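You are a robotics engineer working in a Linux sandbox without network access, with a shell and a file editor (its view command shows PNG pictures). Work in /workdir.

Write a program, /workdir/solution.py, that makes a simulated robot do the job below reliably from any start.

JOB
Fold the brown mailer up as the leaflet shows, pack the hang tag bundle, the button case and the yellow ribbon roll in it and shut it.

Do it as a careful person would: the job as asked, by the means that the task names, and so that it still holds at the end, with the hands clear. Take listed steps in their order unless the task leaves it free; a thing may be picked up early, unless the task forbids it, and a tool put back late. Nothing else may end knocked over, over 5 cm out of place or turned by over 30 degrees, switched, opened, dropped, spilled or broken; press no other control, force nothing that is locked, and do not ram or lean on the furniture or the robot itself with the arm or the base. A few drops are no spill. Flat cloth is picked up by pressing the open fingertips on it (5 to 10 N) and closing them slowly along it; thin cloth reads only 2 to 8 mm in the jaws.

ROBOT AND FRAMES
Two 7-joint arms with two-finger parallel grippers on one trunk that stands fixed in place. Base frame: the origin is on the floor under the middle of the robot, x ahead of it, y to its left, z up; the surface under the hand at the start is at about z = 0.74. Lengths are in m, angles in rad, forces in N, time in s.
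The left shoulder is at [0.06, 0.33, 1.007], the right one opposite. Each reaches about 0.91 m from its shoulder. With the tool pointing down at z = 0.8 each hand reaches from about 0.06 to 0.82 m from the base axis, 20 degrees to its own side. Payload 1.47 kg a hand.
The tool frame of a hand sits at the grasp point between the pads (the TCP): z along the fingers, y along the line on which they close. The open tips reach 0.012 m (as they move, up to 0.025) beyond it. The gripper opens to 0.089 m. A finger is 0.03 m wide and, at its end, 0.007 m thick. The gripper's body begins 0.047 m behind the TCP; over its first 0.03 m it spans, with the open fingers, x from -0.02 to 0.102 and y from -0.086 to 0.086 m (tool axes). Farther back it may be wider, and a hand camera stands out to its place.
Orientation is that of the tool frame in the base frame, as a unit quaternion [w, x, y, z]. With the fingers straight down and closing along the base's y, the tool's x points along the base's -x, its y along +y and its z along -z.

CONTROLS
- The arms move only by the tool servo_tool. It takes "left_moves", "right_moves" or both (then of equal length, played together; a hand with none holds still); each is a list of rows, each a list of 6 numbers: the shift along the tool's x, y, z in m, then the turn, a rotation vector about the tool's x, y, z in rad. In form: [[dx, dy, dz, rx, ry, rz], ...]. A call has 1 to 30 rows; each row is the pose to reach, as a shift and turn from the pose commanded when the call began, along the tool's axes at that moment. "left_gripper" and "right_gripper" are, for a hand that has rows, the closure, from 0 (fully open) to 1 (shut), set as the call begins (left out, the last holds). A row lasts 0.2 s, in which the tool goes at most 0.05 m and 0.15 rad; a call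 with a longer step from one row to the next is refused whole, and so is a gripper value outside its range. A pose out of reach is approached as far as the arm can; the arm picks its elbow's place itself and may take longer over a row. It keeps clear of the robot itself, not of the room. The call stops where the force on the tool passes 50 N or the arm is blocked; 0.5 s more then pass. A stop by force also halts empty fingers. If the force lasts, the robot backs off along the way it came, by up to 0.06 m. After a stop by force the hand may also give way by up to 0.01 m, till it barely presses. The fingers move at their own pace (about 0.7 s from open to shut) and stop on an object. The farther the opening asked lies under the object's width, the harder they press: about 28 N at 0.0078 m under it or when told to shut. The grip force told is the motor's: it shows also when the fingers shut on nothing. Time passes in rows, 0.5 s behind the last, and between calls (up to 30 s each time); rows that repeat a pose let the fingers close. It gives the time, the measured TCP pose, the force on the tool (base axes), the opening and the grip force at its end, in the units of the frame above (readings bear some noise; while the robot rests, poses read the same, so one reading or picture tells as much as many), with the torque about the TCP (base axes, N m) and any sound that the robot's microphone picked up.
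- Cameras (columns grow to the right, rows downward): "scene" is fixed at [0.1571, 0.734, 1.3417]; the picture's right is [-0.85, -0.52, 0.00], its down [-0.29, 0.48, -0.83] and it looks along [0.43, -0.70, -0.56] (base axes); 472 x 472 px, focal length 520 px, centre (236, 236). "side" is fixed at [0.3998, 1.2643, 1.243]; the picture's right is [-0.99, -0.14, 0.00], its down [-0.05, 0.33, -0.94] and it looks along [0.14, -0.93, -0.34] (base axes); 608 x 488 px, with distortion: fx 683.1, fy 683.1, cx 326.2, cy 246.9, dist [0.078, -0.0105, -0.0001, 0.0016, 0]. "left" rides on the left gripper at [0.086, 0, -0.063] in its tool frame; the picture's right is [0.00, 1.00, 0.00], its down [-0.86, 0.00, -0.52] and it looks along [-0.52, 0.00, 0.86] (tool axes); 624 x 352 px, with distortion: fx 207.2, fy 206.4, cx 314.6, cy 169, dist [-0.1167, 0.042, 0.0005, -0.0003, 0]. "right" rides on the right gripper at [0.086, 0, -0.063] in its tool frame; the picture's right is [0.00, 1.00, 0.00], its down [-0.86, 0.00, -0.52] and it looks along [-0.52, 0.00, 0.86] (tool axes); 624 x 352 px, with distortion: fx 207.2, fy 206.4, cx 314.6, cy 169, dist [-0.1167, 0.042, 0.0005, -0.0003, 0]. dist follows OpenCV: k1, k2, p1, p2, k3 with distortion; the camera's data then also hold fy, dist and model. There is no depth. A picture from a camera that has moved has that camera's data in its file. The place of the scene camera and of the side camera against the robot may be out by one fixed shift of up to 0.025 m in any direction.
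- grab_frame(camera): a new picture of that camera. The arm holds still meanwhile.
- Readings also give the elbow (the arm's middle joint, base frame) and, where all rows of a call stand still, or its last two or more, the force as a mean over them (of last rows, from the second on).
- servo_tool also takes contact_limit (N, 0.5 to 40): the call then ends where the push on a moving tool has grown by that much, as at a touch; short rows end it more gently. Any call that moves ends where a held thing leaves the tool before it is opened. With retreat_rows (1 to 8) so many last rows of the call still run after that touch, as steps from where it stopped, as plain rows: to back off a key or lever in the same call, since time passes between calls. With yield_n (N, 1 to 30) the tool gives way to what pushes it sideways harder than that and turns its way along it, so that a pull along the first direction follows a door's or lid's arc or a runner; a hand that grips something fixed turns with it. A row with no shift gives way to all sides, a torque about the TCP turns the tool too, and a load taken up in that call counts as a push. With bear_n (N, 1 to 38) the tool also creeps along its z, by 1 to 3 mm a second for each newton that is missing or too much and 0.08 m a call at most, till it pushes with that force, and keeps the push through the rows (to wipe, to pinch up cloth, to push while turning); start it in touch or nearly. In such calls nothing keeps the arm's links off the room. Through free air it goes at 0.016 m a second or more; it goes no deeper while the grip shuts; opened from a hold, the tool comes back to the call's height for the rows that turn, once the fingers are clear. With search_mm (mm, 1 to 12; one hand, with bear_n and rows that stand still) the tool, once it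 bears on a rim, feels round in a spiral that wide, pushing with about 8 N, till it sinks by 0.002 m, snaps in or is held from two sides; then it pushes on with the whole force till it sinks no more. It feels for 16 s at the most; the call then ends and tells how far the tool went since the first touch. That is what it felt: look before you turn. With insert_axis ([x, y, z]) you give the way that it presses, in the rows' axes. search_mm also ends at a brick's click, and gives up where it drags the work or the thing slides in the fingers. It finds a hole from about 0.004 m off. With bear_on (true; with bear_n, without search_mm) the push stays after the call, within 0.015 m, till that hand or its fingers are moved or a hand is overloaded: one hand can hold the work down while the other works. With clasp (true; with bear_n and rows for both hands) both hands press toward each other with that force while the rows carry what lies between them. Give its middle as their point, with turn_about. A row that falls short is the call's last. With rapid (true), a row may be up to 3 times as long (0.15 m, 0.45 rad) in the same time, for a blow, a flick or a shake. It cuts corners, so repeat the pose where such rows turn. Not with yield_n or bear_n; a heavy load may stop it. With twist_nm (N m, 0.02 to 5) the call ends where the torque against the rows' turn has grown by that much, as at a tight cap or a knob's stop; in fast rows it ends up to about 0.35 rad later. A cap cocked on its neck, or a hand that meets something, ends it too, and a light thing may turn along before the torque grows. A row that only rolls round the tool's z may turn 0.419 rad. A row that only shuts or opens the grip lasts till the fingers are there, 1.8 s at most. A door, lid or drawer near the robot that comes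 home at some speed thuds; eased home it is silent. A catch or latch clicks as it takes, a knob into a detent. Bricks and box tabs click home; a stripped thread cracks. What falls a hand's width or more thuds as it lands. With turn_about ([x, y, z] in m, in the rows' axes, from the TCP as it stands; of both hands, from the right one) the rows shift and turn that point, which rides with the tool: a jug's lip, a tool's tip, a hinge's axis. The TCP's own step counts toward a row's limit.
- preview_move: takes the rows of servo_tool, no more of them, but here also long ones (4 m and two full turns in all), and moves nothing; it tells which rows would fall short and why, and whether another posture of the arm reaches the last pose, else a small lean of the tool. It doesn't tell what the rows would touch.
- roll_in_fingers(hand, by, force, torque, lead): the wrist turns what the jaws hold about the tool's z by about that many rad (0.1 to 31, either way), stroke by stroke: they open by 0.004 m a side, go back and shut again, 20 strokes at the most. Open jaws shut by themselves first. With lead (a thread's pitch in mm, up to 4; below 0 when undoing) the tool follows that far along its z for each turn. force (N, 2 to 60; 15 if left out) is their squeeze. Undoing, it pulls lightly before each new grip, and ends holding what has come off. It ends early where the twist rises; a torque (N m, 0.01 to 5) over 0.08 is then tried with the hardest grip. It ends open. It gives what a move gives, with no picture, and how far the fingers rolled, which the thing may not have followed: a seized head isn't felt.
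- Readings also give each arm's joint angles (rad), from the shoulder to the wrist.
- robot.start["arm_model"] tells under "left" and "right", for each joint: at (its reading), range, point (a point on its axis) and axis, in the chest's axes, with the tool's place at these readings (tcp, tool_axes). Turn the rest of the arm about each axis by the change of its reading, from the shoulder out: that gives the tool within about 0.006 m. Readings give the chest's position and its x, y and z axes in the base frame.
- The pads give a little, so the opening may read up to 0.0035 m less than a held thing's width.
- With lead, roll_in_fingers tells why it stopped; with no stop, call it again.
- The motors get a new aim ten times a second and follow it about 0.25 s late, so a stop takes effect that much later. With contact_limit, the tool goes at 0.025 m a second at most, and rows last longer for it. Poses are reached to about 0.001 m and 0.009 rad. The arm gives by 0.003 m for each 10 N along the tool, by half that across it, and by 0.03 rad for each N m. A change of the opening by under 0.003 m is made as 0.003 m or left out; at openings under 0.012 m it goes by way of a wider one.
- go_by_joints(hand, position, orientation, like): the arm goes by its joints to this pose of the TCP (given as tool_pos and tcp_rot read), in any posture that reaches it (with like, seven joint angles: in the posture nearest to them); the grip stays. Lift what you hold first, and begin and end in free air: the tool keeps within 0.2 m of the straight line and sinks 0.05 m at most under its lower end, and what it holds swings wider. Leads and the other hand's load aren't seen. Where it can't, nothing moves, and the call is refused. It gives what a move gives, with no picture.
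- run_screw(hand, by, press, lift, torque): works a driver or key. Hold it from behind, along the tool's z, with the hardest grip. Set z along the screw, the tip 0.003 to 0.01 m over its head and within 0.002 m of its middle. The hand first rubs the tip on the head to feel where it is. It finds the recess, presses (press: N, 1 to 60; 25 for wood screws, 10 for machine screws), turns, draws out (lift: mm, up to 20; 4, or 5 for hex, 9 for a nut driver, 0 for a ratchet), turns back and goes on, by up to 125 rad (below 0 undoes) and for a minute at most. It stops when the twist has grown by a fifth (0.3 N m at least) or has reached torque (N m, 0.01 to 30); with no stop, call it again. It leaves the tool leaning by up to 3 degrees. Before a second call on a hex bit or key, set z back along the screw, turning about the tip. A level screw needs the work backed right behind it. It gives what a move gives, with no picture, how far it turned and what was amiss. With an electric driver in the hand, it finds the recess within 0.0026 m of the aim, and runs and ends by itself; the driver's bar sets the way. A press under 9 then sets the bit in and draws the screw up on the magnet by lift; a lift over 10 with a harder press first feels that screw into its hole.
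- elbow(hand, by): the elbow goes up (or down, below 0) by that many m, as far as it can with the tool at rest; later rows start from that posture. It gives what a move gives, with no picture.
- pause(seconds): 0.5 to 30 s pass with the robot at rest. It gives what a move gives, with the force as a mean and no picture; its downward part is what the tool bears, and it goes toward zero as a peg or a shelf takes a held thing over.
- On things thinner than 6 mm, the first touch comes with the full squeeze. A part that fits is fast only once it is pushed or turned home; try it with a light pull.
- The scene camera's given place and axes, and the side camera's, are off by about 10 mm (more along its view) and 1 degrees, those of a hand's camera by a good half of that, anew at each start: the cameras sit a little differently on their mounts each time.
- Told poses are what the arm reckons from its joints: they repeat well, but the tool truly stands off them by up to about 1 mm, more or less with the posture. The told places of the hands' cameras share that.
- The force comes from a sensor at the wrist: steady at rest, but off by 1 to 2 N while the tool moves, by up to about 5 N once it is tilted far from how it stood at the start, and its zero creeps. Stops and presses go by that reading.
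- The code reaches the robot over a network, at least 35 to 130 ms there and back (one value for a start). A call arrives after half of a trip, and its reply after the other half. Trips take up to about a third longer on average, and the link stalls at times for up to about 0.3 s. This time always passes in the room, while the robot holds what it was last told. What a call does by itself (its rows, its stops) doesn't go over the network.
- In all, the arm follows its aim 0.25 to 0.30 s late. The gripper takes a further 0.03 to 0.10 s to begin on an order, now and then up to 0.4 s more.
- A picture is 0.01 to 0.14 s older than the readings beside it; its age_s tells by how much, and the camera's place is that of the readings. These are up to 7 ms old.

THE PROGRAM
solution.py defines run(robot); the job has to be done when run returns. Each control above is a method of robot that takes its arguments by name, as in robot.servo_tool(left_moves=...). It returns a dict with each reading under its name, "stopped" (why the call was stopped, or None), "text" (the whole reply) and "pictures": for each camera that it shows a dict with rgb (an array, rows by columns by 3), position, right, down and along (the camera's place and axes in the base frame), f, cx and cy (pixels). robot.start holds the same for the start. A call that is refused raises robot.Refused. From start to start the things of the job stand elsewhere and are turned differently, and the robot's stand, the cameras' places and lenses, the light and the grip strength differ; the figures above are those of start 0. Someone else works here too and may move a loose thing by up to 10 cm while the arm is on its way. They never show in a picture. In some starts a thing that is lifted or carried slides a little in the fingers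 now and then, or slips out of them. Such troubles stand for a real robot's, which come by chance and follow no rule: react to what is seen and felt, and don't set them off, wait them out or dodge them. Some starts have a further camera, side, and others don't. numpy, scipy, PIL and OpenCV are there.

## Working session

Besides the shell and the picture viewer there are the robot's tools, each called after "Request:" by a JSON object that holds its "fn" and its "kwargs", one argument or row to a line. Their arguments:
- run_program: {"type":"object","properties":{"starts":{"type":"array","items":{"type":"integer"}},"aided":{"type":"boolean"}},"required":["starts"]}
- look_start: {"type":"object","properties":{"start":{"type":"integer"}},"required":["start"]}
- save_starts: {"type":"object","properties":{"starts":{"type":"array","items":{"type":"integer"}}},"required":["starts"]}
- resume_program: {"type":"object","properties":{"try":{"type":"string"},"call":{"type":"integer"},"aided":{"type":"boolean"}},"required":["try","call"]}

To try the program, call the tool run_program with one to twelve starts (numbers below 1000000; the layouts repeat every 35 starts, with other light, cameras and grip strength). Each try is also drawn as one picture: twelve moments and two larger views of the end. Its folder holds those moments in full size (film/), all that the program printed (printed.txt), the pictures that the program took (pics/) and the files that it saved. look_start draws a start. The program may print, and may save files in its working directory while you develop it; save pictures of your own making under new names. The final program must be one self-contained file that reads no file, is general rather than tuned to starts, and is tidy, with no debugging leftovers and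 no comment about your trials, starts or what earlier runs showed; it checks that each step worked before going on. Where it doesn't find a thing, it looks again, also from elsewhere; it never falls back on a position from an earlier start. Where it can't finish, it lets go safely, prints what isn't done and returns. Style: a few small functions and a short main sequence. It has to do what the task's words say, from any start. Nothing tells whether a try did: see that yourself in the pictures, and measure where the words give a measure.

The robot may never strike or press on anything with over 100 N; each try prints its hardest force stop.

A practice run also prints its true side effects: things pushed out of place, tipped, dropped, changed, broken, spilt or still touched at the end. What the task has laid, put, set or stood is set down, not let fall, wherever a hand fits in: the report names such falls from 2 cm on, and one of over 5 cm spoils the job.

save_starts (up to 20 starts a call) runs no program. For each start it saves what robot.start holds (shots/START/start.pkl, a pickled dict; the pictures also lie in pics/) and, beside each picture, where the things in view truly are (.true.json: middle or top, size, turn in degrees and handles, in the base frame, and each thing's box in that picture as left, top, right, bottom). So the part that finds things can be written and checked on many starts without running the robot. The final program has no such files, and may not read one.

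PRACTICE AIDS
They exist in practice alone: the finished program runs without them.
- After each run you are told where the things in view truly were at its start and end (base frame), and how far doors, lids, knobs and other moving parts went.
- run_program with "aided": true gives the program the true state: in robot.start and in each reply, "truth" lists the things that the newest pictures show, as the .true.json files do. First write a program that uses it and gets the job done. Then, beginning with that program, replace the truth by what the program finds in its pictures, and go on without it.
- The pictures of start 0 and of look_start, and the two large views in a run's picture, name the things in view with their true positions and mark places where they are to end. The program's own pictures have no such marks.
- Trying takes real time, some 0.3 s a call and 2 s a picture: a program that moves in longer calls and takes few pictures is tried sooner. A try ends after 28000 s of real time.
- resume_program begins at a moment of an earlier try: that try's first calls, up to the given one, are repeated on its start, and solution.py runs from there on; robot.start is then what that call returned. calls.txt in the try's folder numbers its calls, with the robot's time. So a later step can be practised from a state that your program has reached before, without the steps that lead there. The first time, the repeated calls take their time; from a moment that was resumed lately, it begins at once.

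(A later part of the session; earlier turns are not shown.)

```bash
cd /workdir; sed -n 1,420p solution.py
```

```text
"""Fold a roll-end mailer, pack three things in it and shut it.

Lengths are in mm, angles in degrees and heights count from the table top.
Side -1 is left and +1 is right. A pose is a pair (place, rotation matrix).
The mailer's own frame lies on the table under the middle of its base, with y
toward the lid and x toward the right wall.
"""
from contextlib import suppress
from functools import partial
from itertools import product

import cv2
import numpy as np
from scipy.ndimage import map_coordinates
from scipy.optimize import least_squares
from scipy.spatial.transform import Rotation

HAND = {-1: 'left', 1: 'right'}
X, Y, Z = np.eye(3)
TABLE = 740 * Z
OPEN = 89
SAFE_HEIGHT = 270
TRIES = 3
SURVEY_POSTURE = [0.47, -0.45, 0, 2.15, 0, 1.45, -2.67]
WATCH_POSTURE = [0.41, -0.02, 0, 1.69, 0, 1.48, 1.99]
SHOULDER_POSTURE = [-2.1, 0, 2.5, 1.69, 0, 1.48, 1.99]
SIDE_POSTURE = [-2.1, 1.1, 2.1, 2.7, -0.2, 0.3, 0.4]
WING_POSTURE = [1.88, -1.6, -1.24, 1.97, -0.9, 1.3, -0.86]


class Trouble(Exception):
    """Something did not go as it should."""


# ------------------------------------------------------------------ geometry

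def cs(angle):
    return np.cos(np.radians(angle)), np.sin(np.radians(angle))


def wrap(angle, middle=0, period=360):
    return (angle - middle + period / 2) % period - period / 2 + middle


def rot(vector):
    """The turn about a vector by its length in degrees."""
    return cv2.Rodrigues(np.radians(vector))[0]


def heading(azimuth):
    return np.array([*cs(azimuth), 0])


def bearing(vector):
    return np.degrees(np.arctan2(vector[1], vector[0]))


def lean(tilt, azimuth):
    """Where the fingers point when the hand leans toward an azimuth."""
    c, s = cs(tilt)
    return -s * heading(azimuth) - c * Z


def axes(fingers, camera):
    """The tool's axes, from the way the fingers point and the camera's side."""
    x = camera - fingers * (camera @ fingers)
    x = x / np.linalg.norm(x)
    return np.stack([x, np.cross(fingers, x), fingers], axis=1)


def tip(width=0, x=0, y=0):
    """A point at the finger ends, in tool axes; they draw back as they open."""
    return np.array([x, y, np.sqrt(55 ** 2 - (width / 2 - 9) ** 2) - 29.8])


def shoulder(side):
    return np.array([60, -330 * side, 267])


def stretch(side, pose):
    """The way from the shoulder to the wrist."""
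    return pose[0] - 247 * pose[1][:, 2] - shoulder(side)


def raised(pose, by):
    return pose[0] + by * Z, pose[1]


def drawn_back(pose, by):
    return pose[0] - by * pose[1][:, 2], pose[1]


def aloft(pose, height=SAFE_HEIGHT):
    return raised(pose, max(0, height - pose[0][2]))


# -------------------------------------------------------------------- motion

def swing_and_twist(side, rotation):
    """A rotation as numbers that can be blended within the wrist's range."""
    axis = np.cross(-Z, rotation[:, 2])
    size = np.linalg.norm(axis)
    swing = axis / max(size, 1e-9) * np.degrees(np.arctan2(size, -rotation[2, 2]))
    twist = bearing(rot(-swing) @ rotation[:, 0])
    return np.array([*swing[:2], wrap(twist, 45 * side)])


def blend(side, a, b, share):
    turn = (1 - share) * swing_and_twist(side, a[1]) + share * swing_and_twist(side, b[1])
    return a[0] + share * (b[0] - a[0]), rot(turn * (1, 1, 0)) @ axes(-Z, heading(turn[2]))


def rows_needed(side, a, b, step, turn):
    change = swing_and_twist(side, b[1]) - swing_and_twist(side, a[1])
    angle = np.linalg.norm(change[:2]) + abs(change[2])
    return int(max(np.linalg.norm(b[0] - a[0]) / step, angle / turn)) + 1


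def fill_in(start, stations, step, turn):
    """Short rows through a list of stations, each of which is {side: pose}."""
    rows = []
    for a, b in zip([start] + stations, stations):
        n = max(rows_needed(s, a[s], b[s], step, turn) for s in b)
        rows += [{s: blend(s, a[s], b[s], (i + 1) / n) for s in b} for i in range(n)]
    return rows


def within_reach(side, pose, ends):
    """Shift a pose on the way between two ends sideways if the arm would be too cramped or too stretched."""
    reaches = [np.linalg.norm(stretch(side, end)) for end in ends]
    x, y, z = stretch(side, pose)
    least_x = np.sqrt(max(0, min(245, min(reaches) - 10) ** 2 - y * y - z * z))
    too_near = least_x - x if abs(x) < least_x else 0
    too_far = max(0, np.hypot(x, y) - np.sqrt(max(702, *reaches) ** 2 - z * z))
    return pose[0] + too_near * X - too_far * heading(bearing((x, y))), pose[1]


class Arms:
    """Moves the two hands through poses given in the base frame."""

    def __init__(self, robot):
        self.robot = robot
        self.reading = dict(robot.start)
        self.aim = {s: self.pose(s) for s in HAND}
        self.clicks = 0

    def call(self, control, **arguments):
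        try:
            reply = getattr(self.robot, control)(**arguments)
        except self.robot.Refused as refusal:
            raise Trouble(f'the robot refused a call: {refusal}')
        self.reading.update(reply)
        self.clicks += str(reply.get('heard')).count('click')
        return reply

    def pose(self, side):
        place = 1000 * np.array(self.reading[HAND[side] + '_tool_pos']) - TABLE
        return place, Rotation.from_quat(np.roll(self.reading[HAND[side] + '_tcp_rot'], -1)).as_matrix()

    def width(self, side):
        return 1000 * self.reading[HAND[side] + '_gripper_width']

    def joints(self, side):
        return np.array(self.reading[HAND[side] + '_joint angles'])

    def is_twisted(self, side):
        """Whether the wrist is bent the other way than when the hand hangs down."""
        return abs(self.joints(side)[4]) > 1.6 or self.joints(side)[5] < 0

    def shifted(self, side, by):
        return self.aim[side][0] + by, self.aim[side][1]

    def move(self, paths, step=36, turn=7.5, grip=None, wait=0, touch=None):
        """Follow {side: pose or list of poses}; True if a touch ended the move.

        step and turn limit each row of 0.2 s, grip is {side: opening}, wait
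        counts the rows at rest that follow and touch is a force in N.
        """
        paths = {**{s: self.aim[s] for s in grip or {}}, **paths}
        paths = {s: p if isinstance(p, list) else [p] for s, p in paths.items()}
        stations = [{s: p[min(i, len(p) - 1)] for s, p in paths.items()}
                    for i in range(max(map(len, paths.values())))]
        *way, end = fill_in(self.aim, stations, step, turn)
        rows = [{s: within_reach(s, row[s], (self.aim[s], end[s])) for s in row} for row in way] + [end] * (wait + 1)
        options = {HAND[s] + '_gripper': float(np.interp(w, (0, 45, OPEN), (1, 0.5, 0)))
                   for s, w in (grip or {}).items()}
        if touch:
            options['contact_limit'] = touch
        while rows:
            rows = fill_in(self.aim, rows, 49, 8.4)
            batch, rows = rows[:20], rows[20:]
            stop = self.play(batch, options)
            if stop and 'left the tool' in stop:
                gaps = [sum(np.linalg.norm(p[0] - self.aim[s][0]) for s, p in row.items()) for row in batch]
                rows = batch[np.argmin(gaps):] + rows
            elif stop and touch and 'as was asked' in stop:
                return True
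            elif stop:
                raise Trouble(f'a move was cut short: {stop}')
        return False

    def play(self, rows, options):
        """Send one batch of rows; tells why it stopped, if it did."""
        moves = {}
        for s in rows[0]:
            place, back = self.aim[s][0], self.aim[s][1].T
            moves[HAND[s] + '_moves'] = [
                np.r_[back @ (row[s][0] - place) / 1000, Rotation.from_matrix(back @ row[s][1]).as_rotvec()].tolist()
                for row in rows]
        reply = self.call('servo_tool', **moves, **options)
        stop = reply['stopped'] or ('out of reach' if 'out of reach' in reply['text'] else None)
        self.aim.update({s: self.pose(s) for s in (HAND if reply['stopped'] else rows[0])} if stop else rows[-1])
        return stop

    def grip(self, openings):
        self.move({}, grip=openings, wait=4)

    def enter(self, poses, grip=None, postures=None):
        """Come down to these poses from above; postures is {side: joint angles} to start from."""
        for s, joints in (postures or {}).items():
            self.swing(s, aloft(poses[s], SAFE_HEIGHT + 70), joints)
        self.move({s: [aloft(p), p] for s, p in poses.items()}, grip=grip)

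    def swing(self, side, pose, joints):
        """Go to a pose by the joints, ending near these joint angles."""
        reply = self.call('go_by_joints', hand=HAND[side], position=((pose[0] + TABLE) / 1000).tolist(),
                          orientation=np.roll(Rotation.from_matrix(pose[1]).as_quat(), 1).tolist(), like=joints)
        self.aim[side] = self.pose(side) if reply['stopped'] else pose
        if reply['stopped']:
            raise Trouble(f'a swing of the arm was cut short: {reply["stopped"]}')

    def lower_elbow(self, side, height):
        for _ in range(4):
            above = self.reading[HAND[side] + '_elbow'][2] - (height + TABLE[2]) / 1000
            if above > 0.02:
                self.call('elbow', hand=HAND[side], by=-min(above, 0.08))

    def withdraw(self, spot, sides=HAND):
        """Lift the hands clear, open, with their cameras facing a spot from both sides."""
        middle = np.array([np.clip(spot[0], 420, 560), np.clip(spot[1], -60, 110), 360])
        poses = {s: (middle - 140 * s * Y, axes(-Z, -s * Y)) for s in sides}
        with suppress(Trouble):
            self.move({s: [aloft(self.aim[s]), aloft(self.aim[s], 350) if self.is_twisted(s) else poses[s]]
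                       for s in sides})
        for s in sides:
            off_posture = np.abs(self.joints(s) - WATCH_POSTURE)[[0, 2, 4]].max() > 0.3
            if off_posture or np.linalg.norm(self.pose(s)[0] - poses[s][0]) > 2.5:
                self.swing(s, poses[s], WATCH_POSTURE)
        if min(self.width(s) for s in sides) < OPEN - 3:
            self.grip(dict.fromkeys(sides, OPEN))

    def let_go(self):
        """Ease the fingers off whatever they hold and back away from it."""
        self.grip({s: min(OPEN, self.width(s) + 16) for s in HAND})
        low = [s for s in HAND if self.aim[s][0][2] < SAFE_HEIGHT]
        if low:
            self.move({s: drawn_back(self.aim[s], 70) for s in low}, step=12)


# ---------------------------------------------------------- the mailer's shape

def panel_table():
    """name: (parent, way out from the crease, the crease's distance, outline on the flat blank)."""
    def both(half):
        return half + [(-x, y) for x, y in half[::-1]]

    table = {
        'base': (None, Y, 0, both([(93.3, -59), (93.3, 59)])),
        'front wall': ('base', -Y, 59, both([(90, -59), (90, -122), (11, -122), (6, -113)])),
        'back wall': ('base', Y, 59, both([(90, 59), (90, 122)])),
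        'lid': ('back wall', Y, 122, both([(82, 122), (82, 236.5)])),
        'tuck flap': ('lid', Y, 236.5, both([(76, 236.5), (76, 273), (69, 286.5), (56, 292.3)])),
    }
    ear = [(90, 62), (139, 62), (143, 67), (143, 104), (120, 117), (90, 119)]
    wing = [(82, 123.5), (96, 129), (108, 137.5), (134.5, 172), (134.5, 210), (82, 228)]
    for s, side in HAND.items():
        for name, parent, crease, outline in (
                ('front ear', 'front wall', 90, [(x, -y) for x, y in ear]),
                ('back ear', 'back wall', 90, ear),
                ('outer wall', 'base', 93.3, [(93.3, -59), (156.3, -59), (156.3, 59), (93.3, 59)]),
                ('wall top', f'{side} outer wall', 156.3, [(156.3, -55), (163, -55), (163, 55), (156.3, 55)]),
                ('inner wall', f'{side} wall top', 163, [(163, -55), (223, -52), (223, 52), (163, 55)]),
                ('lid wing', 'lid', 82, wing)):
            table[f'{side} {name}'] = (parent, s * X, crease, [(s * x, y) for x, y in outline])
    return table


def rim_points(outline):
    """Points all round a panel, on each of its two faces."""
    corners = np.array(outline, float)
    ring = np.vstack([np.linspace(a, b, int(np.linalg.norm(b - a) / 9) + 1, endpoint=False)
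                      for a, b in zip(corners, np.roll(corners, -1, axis=0))])
    return np.vstack([np.c_[ring, np.full(len(ring), z)] for z in (0, 3)])


PANELS = panel_table()
RIMS = {name: rim_points(panel[3]) for name, panel in PANELS.items()}
FACE_ENDS = np.cumsum([len(rim) // 2 for rim in RIMS.values() for _ in range(2)])[:-1]


class Mailer:
    """Where the mailer is and how far each of its creases is folded."""

    def __init__(self, x, y, yaw, folds=None):
        self.place, self.yaw = np.array([x, y, 0.0]), yaw
        self.turn = rot(yaw * Z)
        self.folds = {**dict.fromkeys(list(PANELS)[1:], 0.0), **(folds or {})}

    def moved(self, shift=(0, 0), turn=0, folds=None):
        return Mailer(*(self.place[:2] + shift), self.yaw + turn, {**self.folds, **(folds or {})})

    def points(self):
        """The rims of all panels in the base frame."""
        frames = {'base': (self.turn, self.place)}
        for name, angle in self.folds.items():
            parent, way, distance, _ = PANELS[name]
            turn, place = frames[parent]
            fold = rot(angle * (way[1] * X - way[0] * Y))
            crease = distance * way + 1.5 * Z
            frames[name] = turn @ fold, place + turn @ (crease - fold @ crease)
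        return np.vstack([RIMS[name] @ turn.T + place for name, (turn, place) in frames.items()])

    def pose(self, point, fingers, camera, tool=tip()):
        """The hand pose that puts a point of the tool on a point of the mailer's frame."""
        rotation = self.turn @ axes(fingers, camera)
        return self.place + self.turn @ point - rotation @ tool, rotation

    def is_near(self, other, distance, angle):
        return np.linalg.norm(self.place - other.place) < distance and abs(wrap(self.yaw - other.yaw)) < angle


# -------------------------------------------------------------------- vision

# name: (width across the jaws, area of its colour in mm2, bounds of log R/G, bounds of log G/B)
THINGS = {
    'hang tag bundle': (47, 1100, (-2, 0), (-2, -0.2)),
    'button case': (52, 3900, (0.42, 3), (-0.4, 0.35)),
    'yellow ribbon roll': (54, 2200, (-0.1, 0.45), (0.8, 5)),
}
THING_HEIGHT = 16
FINGER = np.array([(x, y, z) for x in (-22, 22) for y, z in ((38, 17), (58, 17), (20, -47), (100, -47))])
PALM = np.array([(x, y, -44) for x in (-20, 42) for y in (-100, 100)])


class View:
    """An undistorted picture from a hand's camera."""

    def __init__(self, picture, hand, mount):
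        self.lens = np.array([[picture['f'], 0, picture['cx']], [0, picture['fy'], picture['cy']], [0, 0, 1]])
        rgb = cv2.undistort(np.ascontiguousarray(picture['rgb']), self.lens, np.array(picture['dist'], float))
        red, green, blue = np.log(cv2.GaussianBlur(np.float32(rgb), (0, 0), 0.7) + 3).transpose(2, 0, 1)
        self.redness, self.yellowness, self.brownness = red - green, green - blue, red - blue
        self.place = 1000 * np.array(picture['position']) - TABLE
        self.axes = np.array([picture['right'], picture['down'], picture['along']]).T
        self.mount = mount
        left, right, palm = (self.covered(part @ hand[1].T + hand[0]) for part in (FINGER, FINGER * (1, -1, 1), PALM))
        dark = rgb.max(axis=2) < 0.42 * np.percentile(rgb.max(axis=2), 75)
        self.clear = cv2.dilate(np.uint8(palm | (left | right) & dark), np.ones((7, 7))) == 0

    def covered(self, corners):
        mask = np.zeros(self.brownness.shape, np.uint8)
        return cv2.fillConvexPoly(mask, cv2.convexHull(np.int32(self.project(corners))), 1) > 0

    def camera(self):
        """The camera's place and axes, corrected for how it sits on its mount."""
        return self.place + self.axes @ self.mount[:3], self.axes @ rot(self.mount[3:])

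    def project(self, points):
        place, turn = self.camera()
        rays = (points - place) @ turn @ self.lens.T
        return rays[..., :2] / np.maximum(rays[..., 2:], 10)

    def ground(self, height=0):
        """For each pixel, the (x, y) at which its ray comes down to a height."""
        place, turn = self.camera()
        rows, columns = np.indices(self.clear.shape)
        rays = np.dstack([columns, rows, np.ones_like(rows)]) @ np.linalg.inv(self.lens).T @ turn.T
        return place[:2] + rays[..., :2] * (height - place[2]) / np.minimum(rays[..., 2:], -1e-3)

    def find_card(self, edge):
        """Mark the card, in the part of the picture that has the table behind it."""
        self.spots = self.ground()
        x, y = self.spots.transpose(2, 0, 1)
        self.known = self.clear & (x > edge + 10) & (x < edge + 430) & (abs(y - 40) < 500)
        coloured = np.uint8((self.redness > 0.42) | (self.yellowness > 0.7))
        self.known &= cv2.dilate(coloured, np.ones((7, 7))) == 0
        if self.known.sum() < 5000:
            raise Trouble('the table is not in view')
        shades = self.brownness[self.known]
        level = max(shades.min(), np.percentile(shades, 97) - 0.17)
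        for _ in range(3):
            level = 0.58 * np.median(shades[shades >= level]) + 0.42 * np.percentile(shades[shades <= level], 70)
        fine = np.uint8(cv2.resize(self.brownness, None, fx=3, fy=3, interpolation=cv2.INTER_CUBIC) > level)
        fine = without_slits(fine)
        outside, inside = (cv2.distanceTransform(m, cv2.DIST_L2, 5) for m in (1 - fine, fine))
        self.distance = cv2.GaussianBlur(outside - inside, (0, 0), 1.5) / 3
        self.card = self.known & (fine[1::3, 1::3] > 0)

    def silhouette(self, pixels, zoom=1):
        mask = np.zeros(np.multiply(self.clear.shape, zoom), np.uint8)
        for face in np.split(np.int32(16 * (zoom * (pixels + 0.5) - 0.5)), FACE_ENDS):
            cv2.fillPoly(mask, [face], 1, shift=4)
        return mask

    def expected(self, points):
        return self.known & (self.silhouette(self.project(points)) > 0)

    def contour(self, points):
        """Which points lie on the outline of the silhouette, where it can be seen."""
        pixels = self.project(points)
        inner = cv2.erode(without_slits(self.silhouette(pixels, 3)), np.ones((5, 5)))
        known = cv2.erode(np.uint8(self.known), np.ones((5, 5)))
        return (sample(inner, 3 * pixels + 1, 0) == 0) & (sample(known, pixels, 0) > 0)

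    def find_thing(self, name, edge, height=THING_HEIGHT):
        """(place, bearing of the long side) of a thing, or None."""
        _, area, reds, yellows = THINGS[name]
        mask = self.clear & (reds[0] < self.redness) & (self.redness < reds[1])
        mask &= (yellows[0] < self.yellowness) & (self.yellowness < yellows[1])
        grid = level_grid(np.arange(edge, edge + 480, 1.5), np.arange(-620, 660, 1.5), height - 3)
```

```bash
cd /workdir; sed -n 420,860p solution.py
```

```text
        grid = level_grid(np.arange(edge, edge + 480, 1.5), np.arange(-620, 660, 1.5), height - 3)
        plan = sample(np.pad(np.uint8(mask[1:-1, 1:-1]), 1), self.project(grid)) > 0.5
        count, labels = cv2.connectedComponents(cv2.dilate(np.uint8(plan), np.ones((7, 7))))
        spots, labels = np.float32(grid[plan][:, :2]), labels[plan]
        hulls = [cv2.convexHull(spots[labels == i]) for i in range(1, count)]
        hulls = [hull for hull in hulls if 0.5 < cv2.contourArea(hull) / area < 2.2]
        if not hulls:
            return None
        middle, (a, b), angle = min(map(cv2.minAreaRect, hulls), key=lambda r: np.linalg.norm(r[0] - self.place[:2]))
        # Of the tag bundle it is the band that shows, which runs across it.
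        return np.array([*middle, 0]), angle + 90 * ((a < b) != (name == 'hang tag bundle'))


def sample(image, pixels, order=1):
    return map_coordinates(image, [pixels[..., 1], pixels[..., 0]], float, order, 'nearest')


def level_grid(xs, ys, height):
    return np.stack(np.meshgrid(xs, ys, [height]), axis=-1)[:, :, 0]


def without_slits(mask):
    return cv2.morphologyEx(mask, cv2.MORPH_CLOSE, cv2.getStructuringElement(cv2.MORPH_ELLIPSE, (11, 11)))


def find_edge(views):
    """The x of the table's front edge, where the pale top meets the brown floor."""
    xs = np.arange(190, 540.0)
    grid = level_grid(xs, np.arange(-400, 450.0, 10), 0)
    steps = []
    for view in views:
        near, far = view.project(grid - 5 * X), view.project(grid + 5 * X)
        seen = (near >= 0).all(axis=-1) & (sample(np.uint8(view.clear), far, 0) > 0)
        steps.append(seen * np.clip(sample(view.brownness, near) - sample(view.brownness, far), -0.3, 0.3))
    profile = np.mean(steps, axis=(0, 1))
    if profile.max() < 0.03:
        raise Trouble('the edge of the table is not in view')
    peak = (abs(xs - xs[profile.argmax()]) < 10) * np.maximum(profile - profile.max() / 2, 0)
    return xs @ peak / peak.sum()


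def overlap(box, views):
    """How well the mailer's silhouette covers the card in the pictures, from 0 to 1."""
    points = box.points()
    pairs = [(view.expected(points), view.card) for view in views]
    return sum((a & b).sum() for a, b in pairs) / max(1, sum((a | b).sum() for a, b in pairs))


def centred(box, views):
    """Shift the mailer till its silhouette has the same middle as the card."""
    seen = np.vstack([view.spots[view.card] for view in views])
    for _ in range(3):
        points = box.points()
        drawn = np.vstack([view.spots[view.expected(points)] for view in views])
        if len(seen) and len(drawn):
            box = box.moved(seen.mean(axis=0) - drawn.mean(axis=0))
    return box


def refine(box, views, loose=(), mounts=()):
    """Fit the mailer's place and folds, and any camera mounts, to the card's outline."""
    names = [n for n, angle in box.folds.items() if n in loose or abs(angle) > 1]
    spread = np.r_[50, 50, 20, [15 if n in loose else 2 for n in names],
                   [5, 5, 5, 0.7, 0.7, 0.7] * len(mounts), [0.3] * len(views)]

    def model(values):
        for mount, value in zip(mounts, values[3 + len(names):-len(views)].reshape(-1, 6)):
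            mount[:] = value
        return box.moved(values[:2], values[2], {n: box.folds[n] + v for n, v in zip(names, values[3:])})

    def misses(values, contours, scale):
        points = model(values).points()
        miss = np.concatenate([sample(view.distance, 3 * view.project(points[on]) + 1) - blur
                               for view, on, blur in zip(views, contours, values[-len(views):])])
        return np.r_[miss / np.hypot(1, miss / scale), values / spread]

    values = np.zeros(len(spread))
    for scale in (8, 4, 2, 1, 1):
        contours = [view.contour(model(values).points()) for view in views]
        values = least_squares(misses, values, x_scale=spread, max_nfev=8, args=(contours, scale)).x
    return model(values)


def locate(box, views, loose=(), turns=range(-45, 46, 15)):
    """Find the mailer anew, however it was shifted and its loose creases turned out."""
    best = refine(box, views, loose)
    if overlap(best, views) > 0.93:
        return best
    guess = max([best] + [centred(box.moved(turn=t), views) for t in turns], key=lambda b: overlap(b, views))
    for name in 2 * list(loose):
        options = [guess] + [guess.moved(folds={name: angle}) for angle in range(0, 121, 15)]
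        guess = max(options, key=lambda b: overlap(b, views) + 0.003 * (b is options[0]))
    return max(best, refine(guess, views, loose), key=lambda b: overlap(b, views))


class Job:
    """The arms and all that is known of the table."""

    def __init__(self, robot):
        self.arms = Arms(robot)
        self.mounts = {s: np.zeros(6) for s in HAND}
        self.box = self.edge = None
        self.things = {}
        self.packed = []

    def view(self, side):
        picture = self.arms.call('grab_frame', camera=HAND[side])['pictures'][HAND[side]]
        return View(picture, self.arms.pose(side), self.mounts[side])

    def card_views(self):
        views = [self.view(s) for s in HAND]
        for view in views:
            view.find_card(self.edge)
        return views

    def survey(self):
        """Find the table's edge, the flat blank and the things, and calibrate the cameras on the blank."""
        for s in HAND:
            self.arms.swing(s, (np.array([370, -170 * s, 340]), axes(-Z, -X)), SURVEY_POSTURE)
        views = [self.view(s) for s in HAND]
        self.edge = find_edge(views)
        for view in views:
            view.find_card(self.edge)
        box = locate(Mailer(self.edge + 200, 0, 0), views, turns=range(0, 360, 15))
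        self.arms.withdraw(box.place)
        views += self.card_views()
        box = refine(box, views, mounts=list(self.mounts.values()))
        if overlap(box, views) < 0.92:
            raise Trouble('the flat blank was not found')
        self.box, self.edge = box, find_edge(views)
        for name in THINGS:
            finds = [(view.find_thing(name, self.edge), view.place) for view in views]
            finds = [(np.linalg.norm(found[0] - place), found) for found, place in finds if found]
            self.things[name] = min(finds, key=lambda f: f[0])[1] if finds else None

    def look(self, folds=None):
        """Withdraw and measure the mailer; folds tells which creases were worked and how far."""
        for shift in (0, 70 * X, -70 * X):
            try:
                self.arms.withdraw(self.box.place + shift)
                views = self.card_views()
            except Trouble:
                self.arms.let_go()
                continue
            box = locate(self.box.moved(folds=folds), views, list(folds or {}))
            if overlap(box, views) > 0.72:
                self.box = box
                return views
        raise Trouble('the mailer does not look as it should')


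# ------------------------------------------------------- handling the things

MIDDLE = 25
PIVOT = 55 * Y


def is_flat(box):
    return box.folds['front wall'] < 20


def thing_pose(place, azimuth, tilt, width, height):
    """The jaws round a thing, with their lowest corner at a height."""
    rotation = axes(lean(tilt, azimuth), heading(azimuth))
    return place + (height + 15 * abs(cs(tilt)[1])) * Z - rotation @ tip(width), rotation


def best_grip(job, name):
    """(side, azimuth, tilt) for picking a thing up: upright and square where the arm reaches."""
    width, (place, yaw) = THINGS[name][0], whereabouts(job, name)
    hands = HAND if is_flat(job.box) else [1 if place[1] < job.box.place[1] else -1]
    skews = dict.fromkeys(range(0, 180, 20), 0) if name == 'yellow ribbon roll' else {
        skew: 2 * abs(skew) for skew in (0, 14, -14, 28, -28)}
    options = []
    for s, (skew, cost), flip, tilt in product(hands, skews.items(), (0, 180), (10, -10, -20, -30, -45)):
        outward = bearing(place - shoulder(s))
        azimuth = wrap(yaw + skew + flip, outward + 25 * s)
        reach = np.linalg.norm(stretch(s, thing_pose(place, azimuth, tilt, width, 0)))
        if abs(azimuth - outward - 25 * s) < 115 and reach < 685:
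            cost += 10 - tilt + np.linalg.norm(place - shoulder(s)) / 15 + abs(azimuth - 100 * s) / 30
            options.append((cost, s, azimuth, tilt))
    if not options:
        raise Trouble(f'the {name} is out of reach')
    return min(options)[1:]


def search(job, name):
    """Look for a thing from one place after another."""
    for x, y, s in product((0, 110, -90), (140, 460), HAND):
        job.arms.withdraw(job.box.place)
        place = np.array([np.clip(job.edge + 170, 450, 520) + x, -s * y, 330])
        job.arms.move({s: (place, axes(-Z, -s * Y))})
        found = job.view(s).find_thing(name, job.edge)
        if found:
            return found
    raise Trouble(f'the {name} is nowhere to be seen')


def whereabouts(job, name):
    job.things[name] = job.things.get(name) or search(job, name)
    return job.things[name]


def spot_again(job, side, name, place, yaw, distance):
    """Look at a thing under the hand, which should still be near this place."""
    found = job.things[name] = job.view(side).find_thing(name, job.edge)
    turned = 0 if not found or name == 'yellow ribbon roll' else wrap(found[1] - yaw, 0, 180)
    if not found or np.linalg.norm(found[0] - place) > distance or abs(turned) > 15:
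        raise Trouble(f'the {name} is not where it was')
    return found[0], turned


def pick_up(job, name):
    """Look at a thing from close by, take it and lift it a little; gives the grip."""
    arms, width = job.arms, THINGS[name][0]
    place, yaw = whereabouts(job, name)
    s, azimuth, tilt = best_grip(job, name)
    arms.enter({s: thing_pose(place, azimuth, tilt, width, 100)}, grip={s: OPEN})
    place, turned = spot_again(job, s, name, place, yaw, 25)
    low = thing_pose(place, azimuth + turned, tilt, width, 2.5)
    arms.move({s: [raised(low, 50), raised(low, 28)]})
    spot_again(job, s, name, place, yaw + turned, 12)
    job.things[name] = None
    if arms.move({s: low}, step=4, touch=6):
        raise Trouble(f'something is in the way of the {name}')
    arms.grip({s: width - 7})
    arms.move({s: raised(low, 30)}, step=15)
    check_held(arms, s, name)
    return s, azimuth + turned, tilt


def check_held(arms, side, name):
    if not -5 < arms.width(side) - THINGS[name][0] < 6:
        raise Trouble(f'the {name} is not in the fingers')


def set_down(arms, side, name, floor):
    """Lower the held thing till it touches, at most to the pose floor, and let it go."""
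    check_held(arms, side, name)
    if not arms.move({side: floor}, step=2, touch=3.5):
        raise Trouble(f'nothing took the weight of the {name}')
    arms.grip({side: THINGS[name][0] + 14})


def turning_spot(edge):
    return np.array([np.clip(500, edge + 80, edge + 170), MIDDLE, 0])


def room_left(job, place):
    """How far a place is from where the mailer and the hands at work will be."""
    sweep = np.linspace(job.box.place + job.box.turn @ PIVOT, turning_spot(job.edge), 9)
    from_blank = np.linalg.norm(sweep - place, axis=1).min() - 305
    return min(abs(place[1] - MIDDLE) - 400, from_blank if is_flat(job.box) else 99)


def park(job, name):
    """Put a thing down at the side, out of the way and within easy reach."""
    arms, width = job.arms, THINGS[name][0]
    s, azimuth, tilt = pick_up(job, name)
    others = [found[0] for found in job.things.values() if found]
    spots = [np.array([x, MIDDLE - y * s, 0])
             for x, y in product(np.arange(job.edge + 60, min(job.edge + 350, 690), 10), (415, 440, 465))]

    def merit(spot):
        clearance = min([130] + [np.linalg.norm(spot - other) for other in others])
        return clearance + 10 * min(0, room_left(job, spot)) - (abs(spot[0] - 500) + abs(spot[1])) / 20

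    spot = max(spots, key=merit)
    azimuth = wrap(azimuth, bearing(spot - shoulder(s)))
    over = thing_pose(spot, np.clip(azimuth, -125, 125), tilt, width, 32)
    arms.move({s: [over, raised(over, -20)]}, step=20)
    set_down(arms, s, name, raised(over, -37))
    arms.move({s: raised(over, 70)})
    job.things[name] = job.view(s).find_thing(name, job.edge)


def clear_table(job):
    """Move the things out of the way of the folding."""
    for _ in range(4 * len(THINGS)):
        in_way = [name for name in THINGS if room_left(job, whereabouts(job, name)[0]) < -12]
        if not in_way:
            return
        try:
            park(job, max(in_way, key=lambda name: abs(job.things[name][0][1] - MIDDLE)))
        except Trouble:
            job.arms.let_go()
        job.arms.withdraw(job.box.place)
    raise Trouble('the things could not be moved aside')


def bring_to_hand(job, name):
    """Move a thing that lies far out or close to the mailer, which is slid away from it first."""
    beside = whereabouts(job, name)[0][1] - MIDDLE
    centre(job, MIDDLE + np.copysign(max(0, 260 - abs(beside)), -beside))
    if abs(beside) < 260 or best_grip(job, name)[2] < 0:
        park(job, name)
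        job.arms.withdraw(job.box.place)
        centre(job)


def lay_in(job, name):
    """Carry a thing into the mailer from the side and set it on what is there."""
    arms, box, width = job.arms, job.box, THINGS[name][0]
    s, _, tilt = pick_up(job, name)

    def over(x, y, height, turn=0):
        return thing_pose(box.place + box.turn @ (x, y, 0), box.yaw - 90 - turn, tilt, width, height)

    arms.move({s: over(260 * s, -25, 33, 25 * s)}, step=25)
    check_held(arms, s, name)
    arms.move({s: [over(215 * s, -18, 84, 12 * s), over(130 * s, -10, 84), over(0, -4, 82)]}, step=28)
    check_held(arms, s, name)
    arms.move({s: over(0, 2, 23 + THING_HEIGHT * len(job.packed))}, step=18)
    set_down(arms, s, name, over(0, 2, -3))
    arms.move({s: [over(0, -8, 80), over(60 * s, -40, 120), over(220 * s, -60, 140, 50 * s)]})


def is_packed(job, name, views):
    height = 3 + THING_HEIGHT * (len(job.packed) + 1)
    finds = [view.find_thing(name, job.edge, height) for view in views]
    return any((abs(job.box.turn.T @ (found[0] - job.box.place))[:2] < (70, 48)).all() for found in finds if found)


def pack(job):
    for name in THINGS:
        for _ in range(2 * TRIES):
            try:
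                bring_to_hand(job, name)
                lay_in(job, name)
            except Trouble:
                job.arms.let_go()
            if is_packed(job, name, job.look()):
                job.packed.append(name)
                break
        else:
            raise Trouble(f'the {name} did not get into the mailer')


# ------------------------------------------------------------ moving the mailer

def at_edge(edge):
    """The blank with its front wall out over the table's edge, turned to suit the right arm."""
    return Mailer(edge + 72, 50, -65)


def way_to_edge(box, edge):
    """Poses of the blank: to where it has room to turn, round, and out to the edge."""
    goal = at_edge(edge)
    yaw = wrap(goal.yaw, box.yaw)
    stops = np.array([[*(box.place + box.turn @ PIVOT), box.yaw], [*turning_spot(edge), box.yaw],
                      [*turning_spot(edge), yaw], [*(goal.place + goal.turn @ PIVOT), yaw]])
    way = [stops[0]]
    for a, b in zip(stops, stops[1:]):
        way += list(np.linspace(a, b, int(np.linalg.norm((b - a) * (1, 1, 1, 5)) / 25) + 2)[1:])
    return [Mailer(*(stop[:3] - rot(stop[3] * Z) @ PIVOT)[:2], stop[3]) for stop in way]


def in_corner(box, corner, camera=Y, height=-1.8, gap=0.5):
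    """Shut fingers on the table, in the corner between an ear and a side wall."""
    return box.pose(np.r_[corner * (np.array([151, 77]) + gap), height], -Z, camera)


def over_edge(path, edge):
    """Ease the fingers up where their path comes back onto the table."""
    return [raised(b, 2.3 * (abs(b[0][0] - edge) < 40 and b[0][0] > a[0][0])) for a, b in zip(path, path[1:])]


def stroke(way, corner):
    """As much of the way as the arms can go with the right hand in this corner."""
    for n, box in enumerate(way):
        poses = {s: in_corner(box, s * corner) for s in HAND}
        reach = [np.linalg.norm(stretch(s, poses[s])) for s in HAND]
        apart = poses[-1][0][1] - poses[1][0][1]
        if abs(box.yaw - way[0].yaw) > 92 or apart < 45 or min(reach) < 240 or max(reach) > 700:
            return way[:n]
    return way


def drag_to_edge(job):
    """Slide the flat blank between two fingertips, in as many strokes as it takes."""
    arms = job.arms
    for _ in range(8):
        if job.box.is_near(at_edge(job.edge), 9, 4):
            return
        way = way_to_edge(job.box, job.edge)
        corner = max(np.array([(1, 1), (1, -1), (-1, 1), (-1, -1)]), key=lambda c: len(stroke(way, c)))
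        way = stroke(way, corner)
        if len(way) < 2:
            raise Trouble('the blank is out of reach')
        cameras = {s: Y * np.sign(way[len(way) // 2].turn[:, 1] @ heading(25 * s)) for s in HAND}

        def cage(box, **place):
            return {s: in_corner(box, s * corner, cameras[s], **place) for s in HAND}

        arms.enter(cage(way[0], height=24, gap=8), grip={-1: 0, 1: 0})
        if not arms.move(cage(way[0], height=4, gap=8), step=4, touch=5):
            arms.move({s: [cage(way[0], gap=8)[s], cage(way[0])[s]] for s in HAND}, step=3)
            arms.move({s: over_edge([cage(box)[s] for box in way], job.edge) for s in HAND}, step=13)
            arms.move(cage(way[-1], height=2, gap=4))
            job.box = way[-1]
        job.look()
    raise Trouble('the blank did not get to the edge of the table')


def centre(job, y=MIDDLE):
    """Slide the mailer by its front wall to where both arms work best, unless it is there."""
    arms, goal = job.arms, Mailer(max(500, job.edge + 85), y, -90, job.box.folds)
    if job.box.is_near(goal, 20, 7):
        return
    s = 1 if job.box.place[1] + y < 200 else -1

    def on_wall(box, height, out=0):
        return box.pose((0, -59 - out, height), -Z, s * X)

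    out = 45 * cs(job.box.folds['front wall'])[0]
    arms.enter({s: on_wall(job.box, 80, out)}, grip={s: 34})
    arms.move({s: [on_wall(job.box, 42, out), on_wall(job.box, 38)]}, step=10)
    pinch_card(arms, s)
    arms.move({s: on_wall(goal, 39)}, step=15, turn=4.5)
    arms.grip({s: 30})
    job.box = goal
    job.look()


def pinch_card(arms, *sides):
    arms.grip(dict.fromkeys(sides, 0))
    check_card(arms, *sides)


def check_card(arms, *sides):
    if not all(1 < arms.width(s) < 9 for s in sides):
        raise Trouble('the card is not in the fingers')


def check_free(arms, side):
    if np.linalg.norm(arms.reading[HAND[side] + '_wrist_force'][:2]) > 9:
        raise Trouble('the card is caught on something')


# -------------------------------------------------------- front and back walls
```

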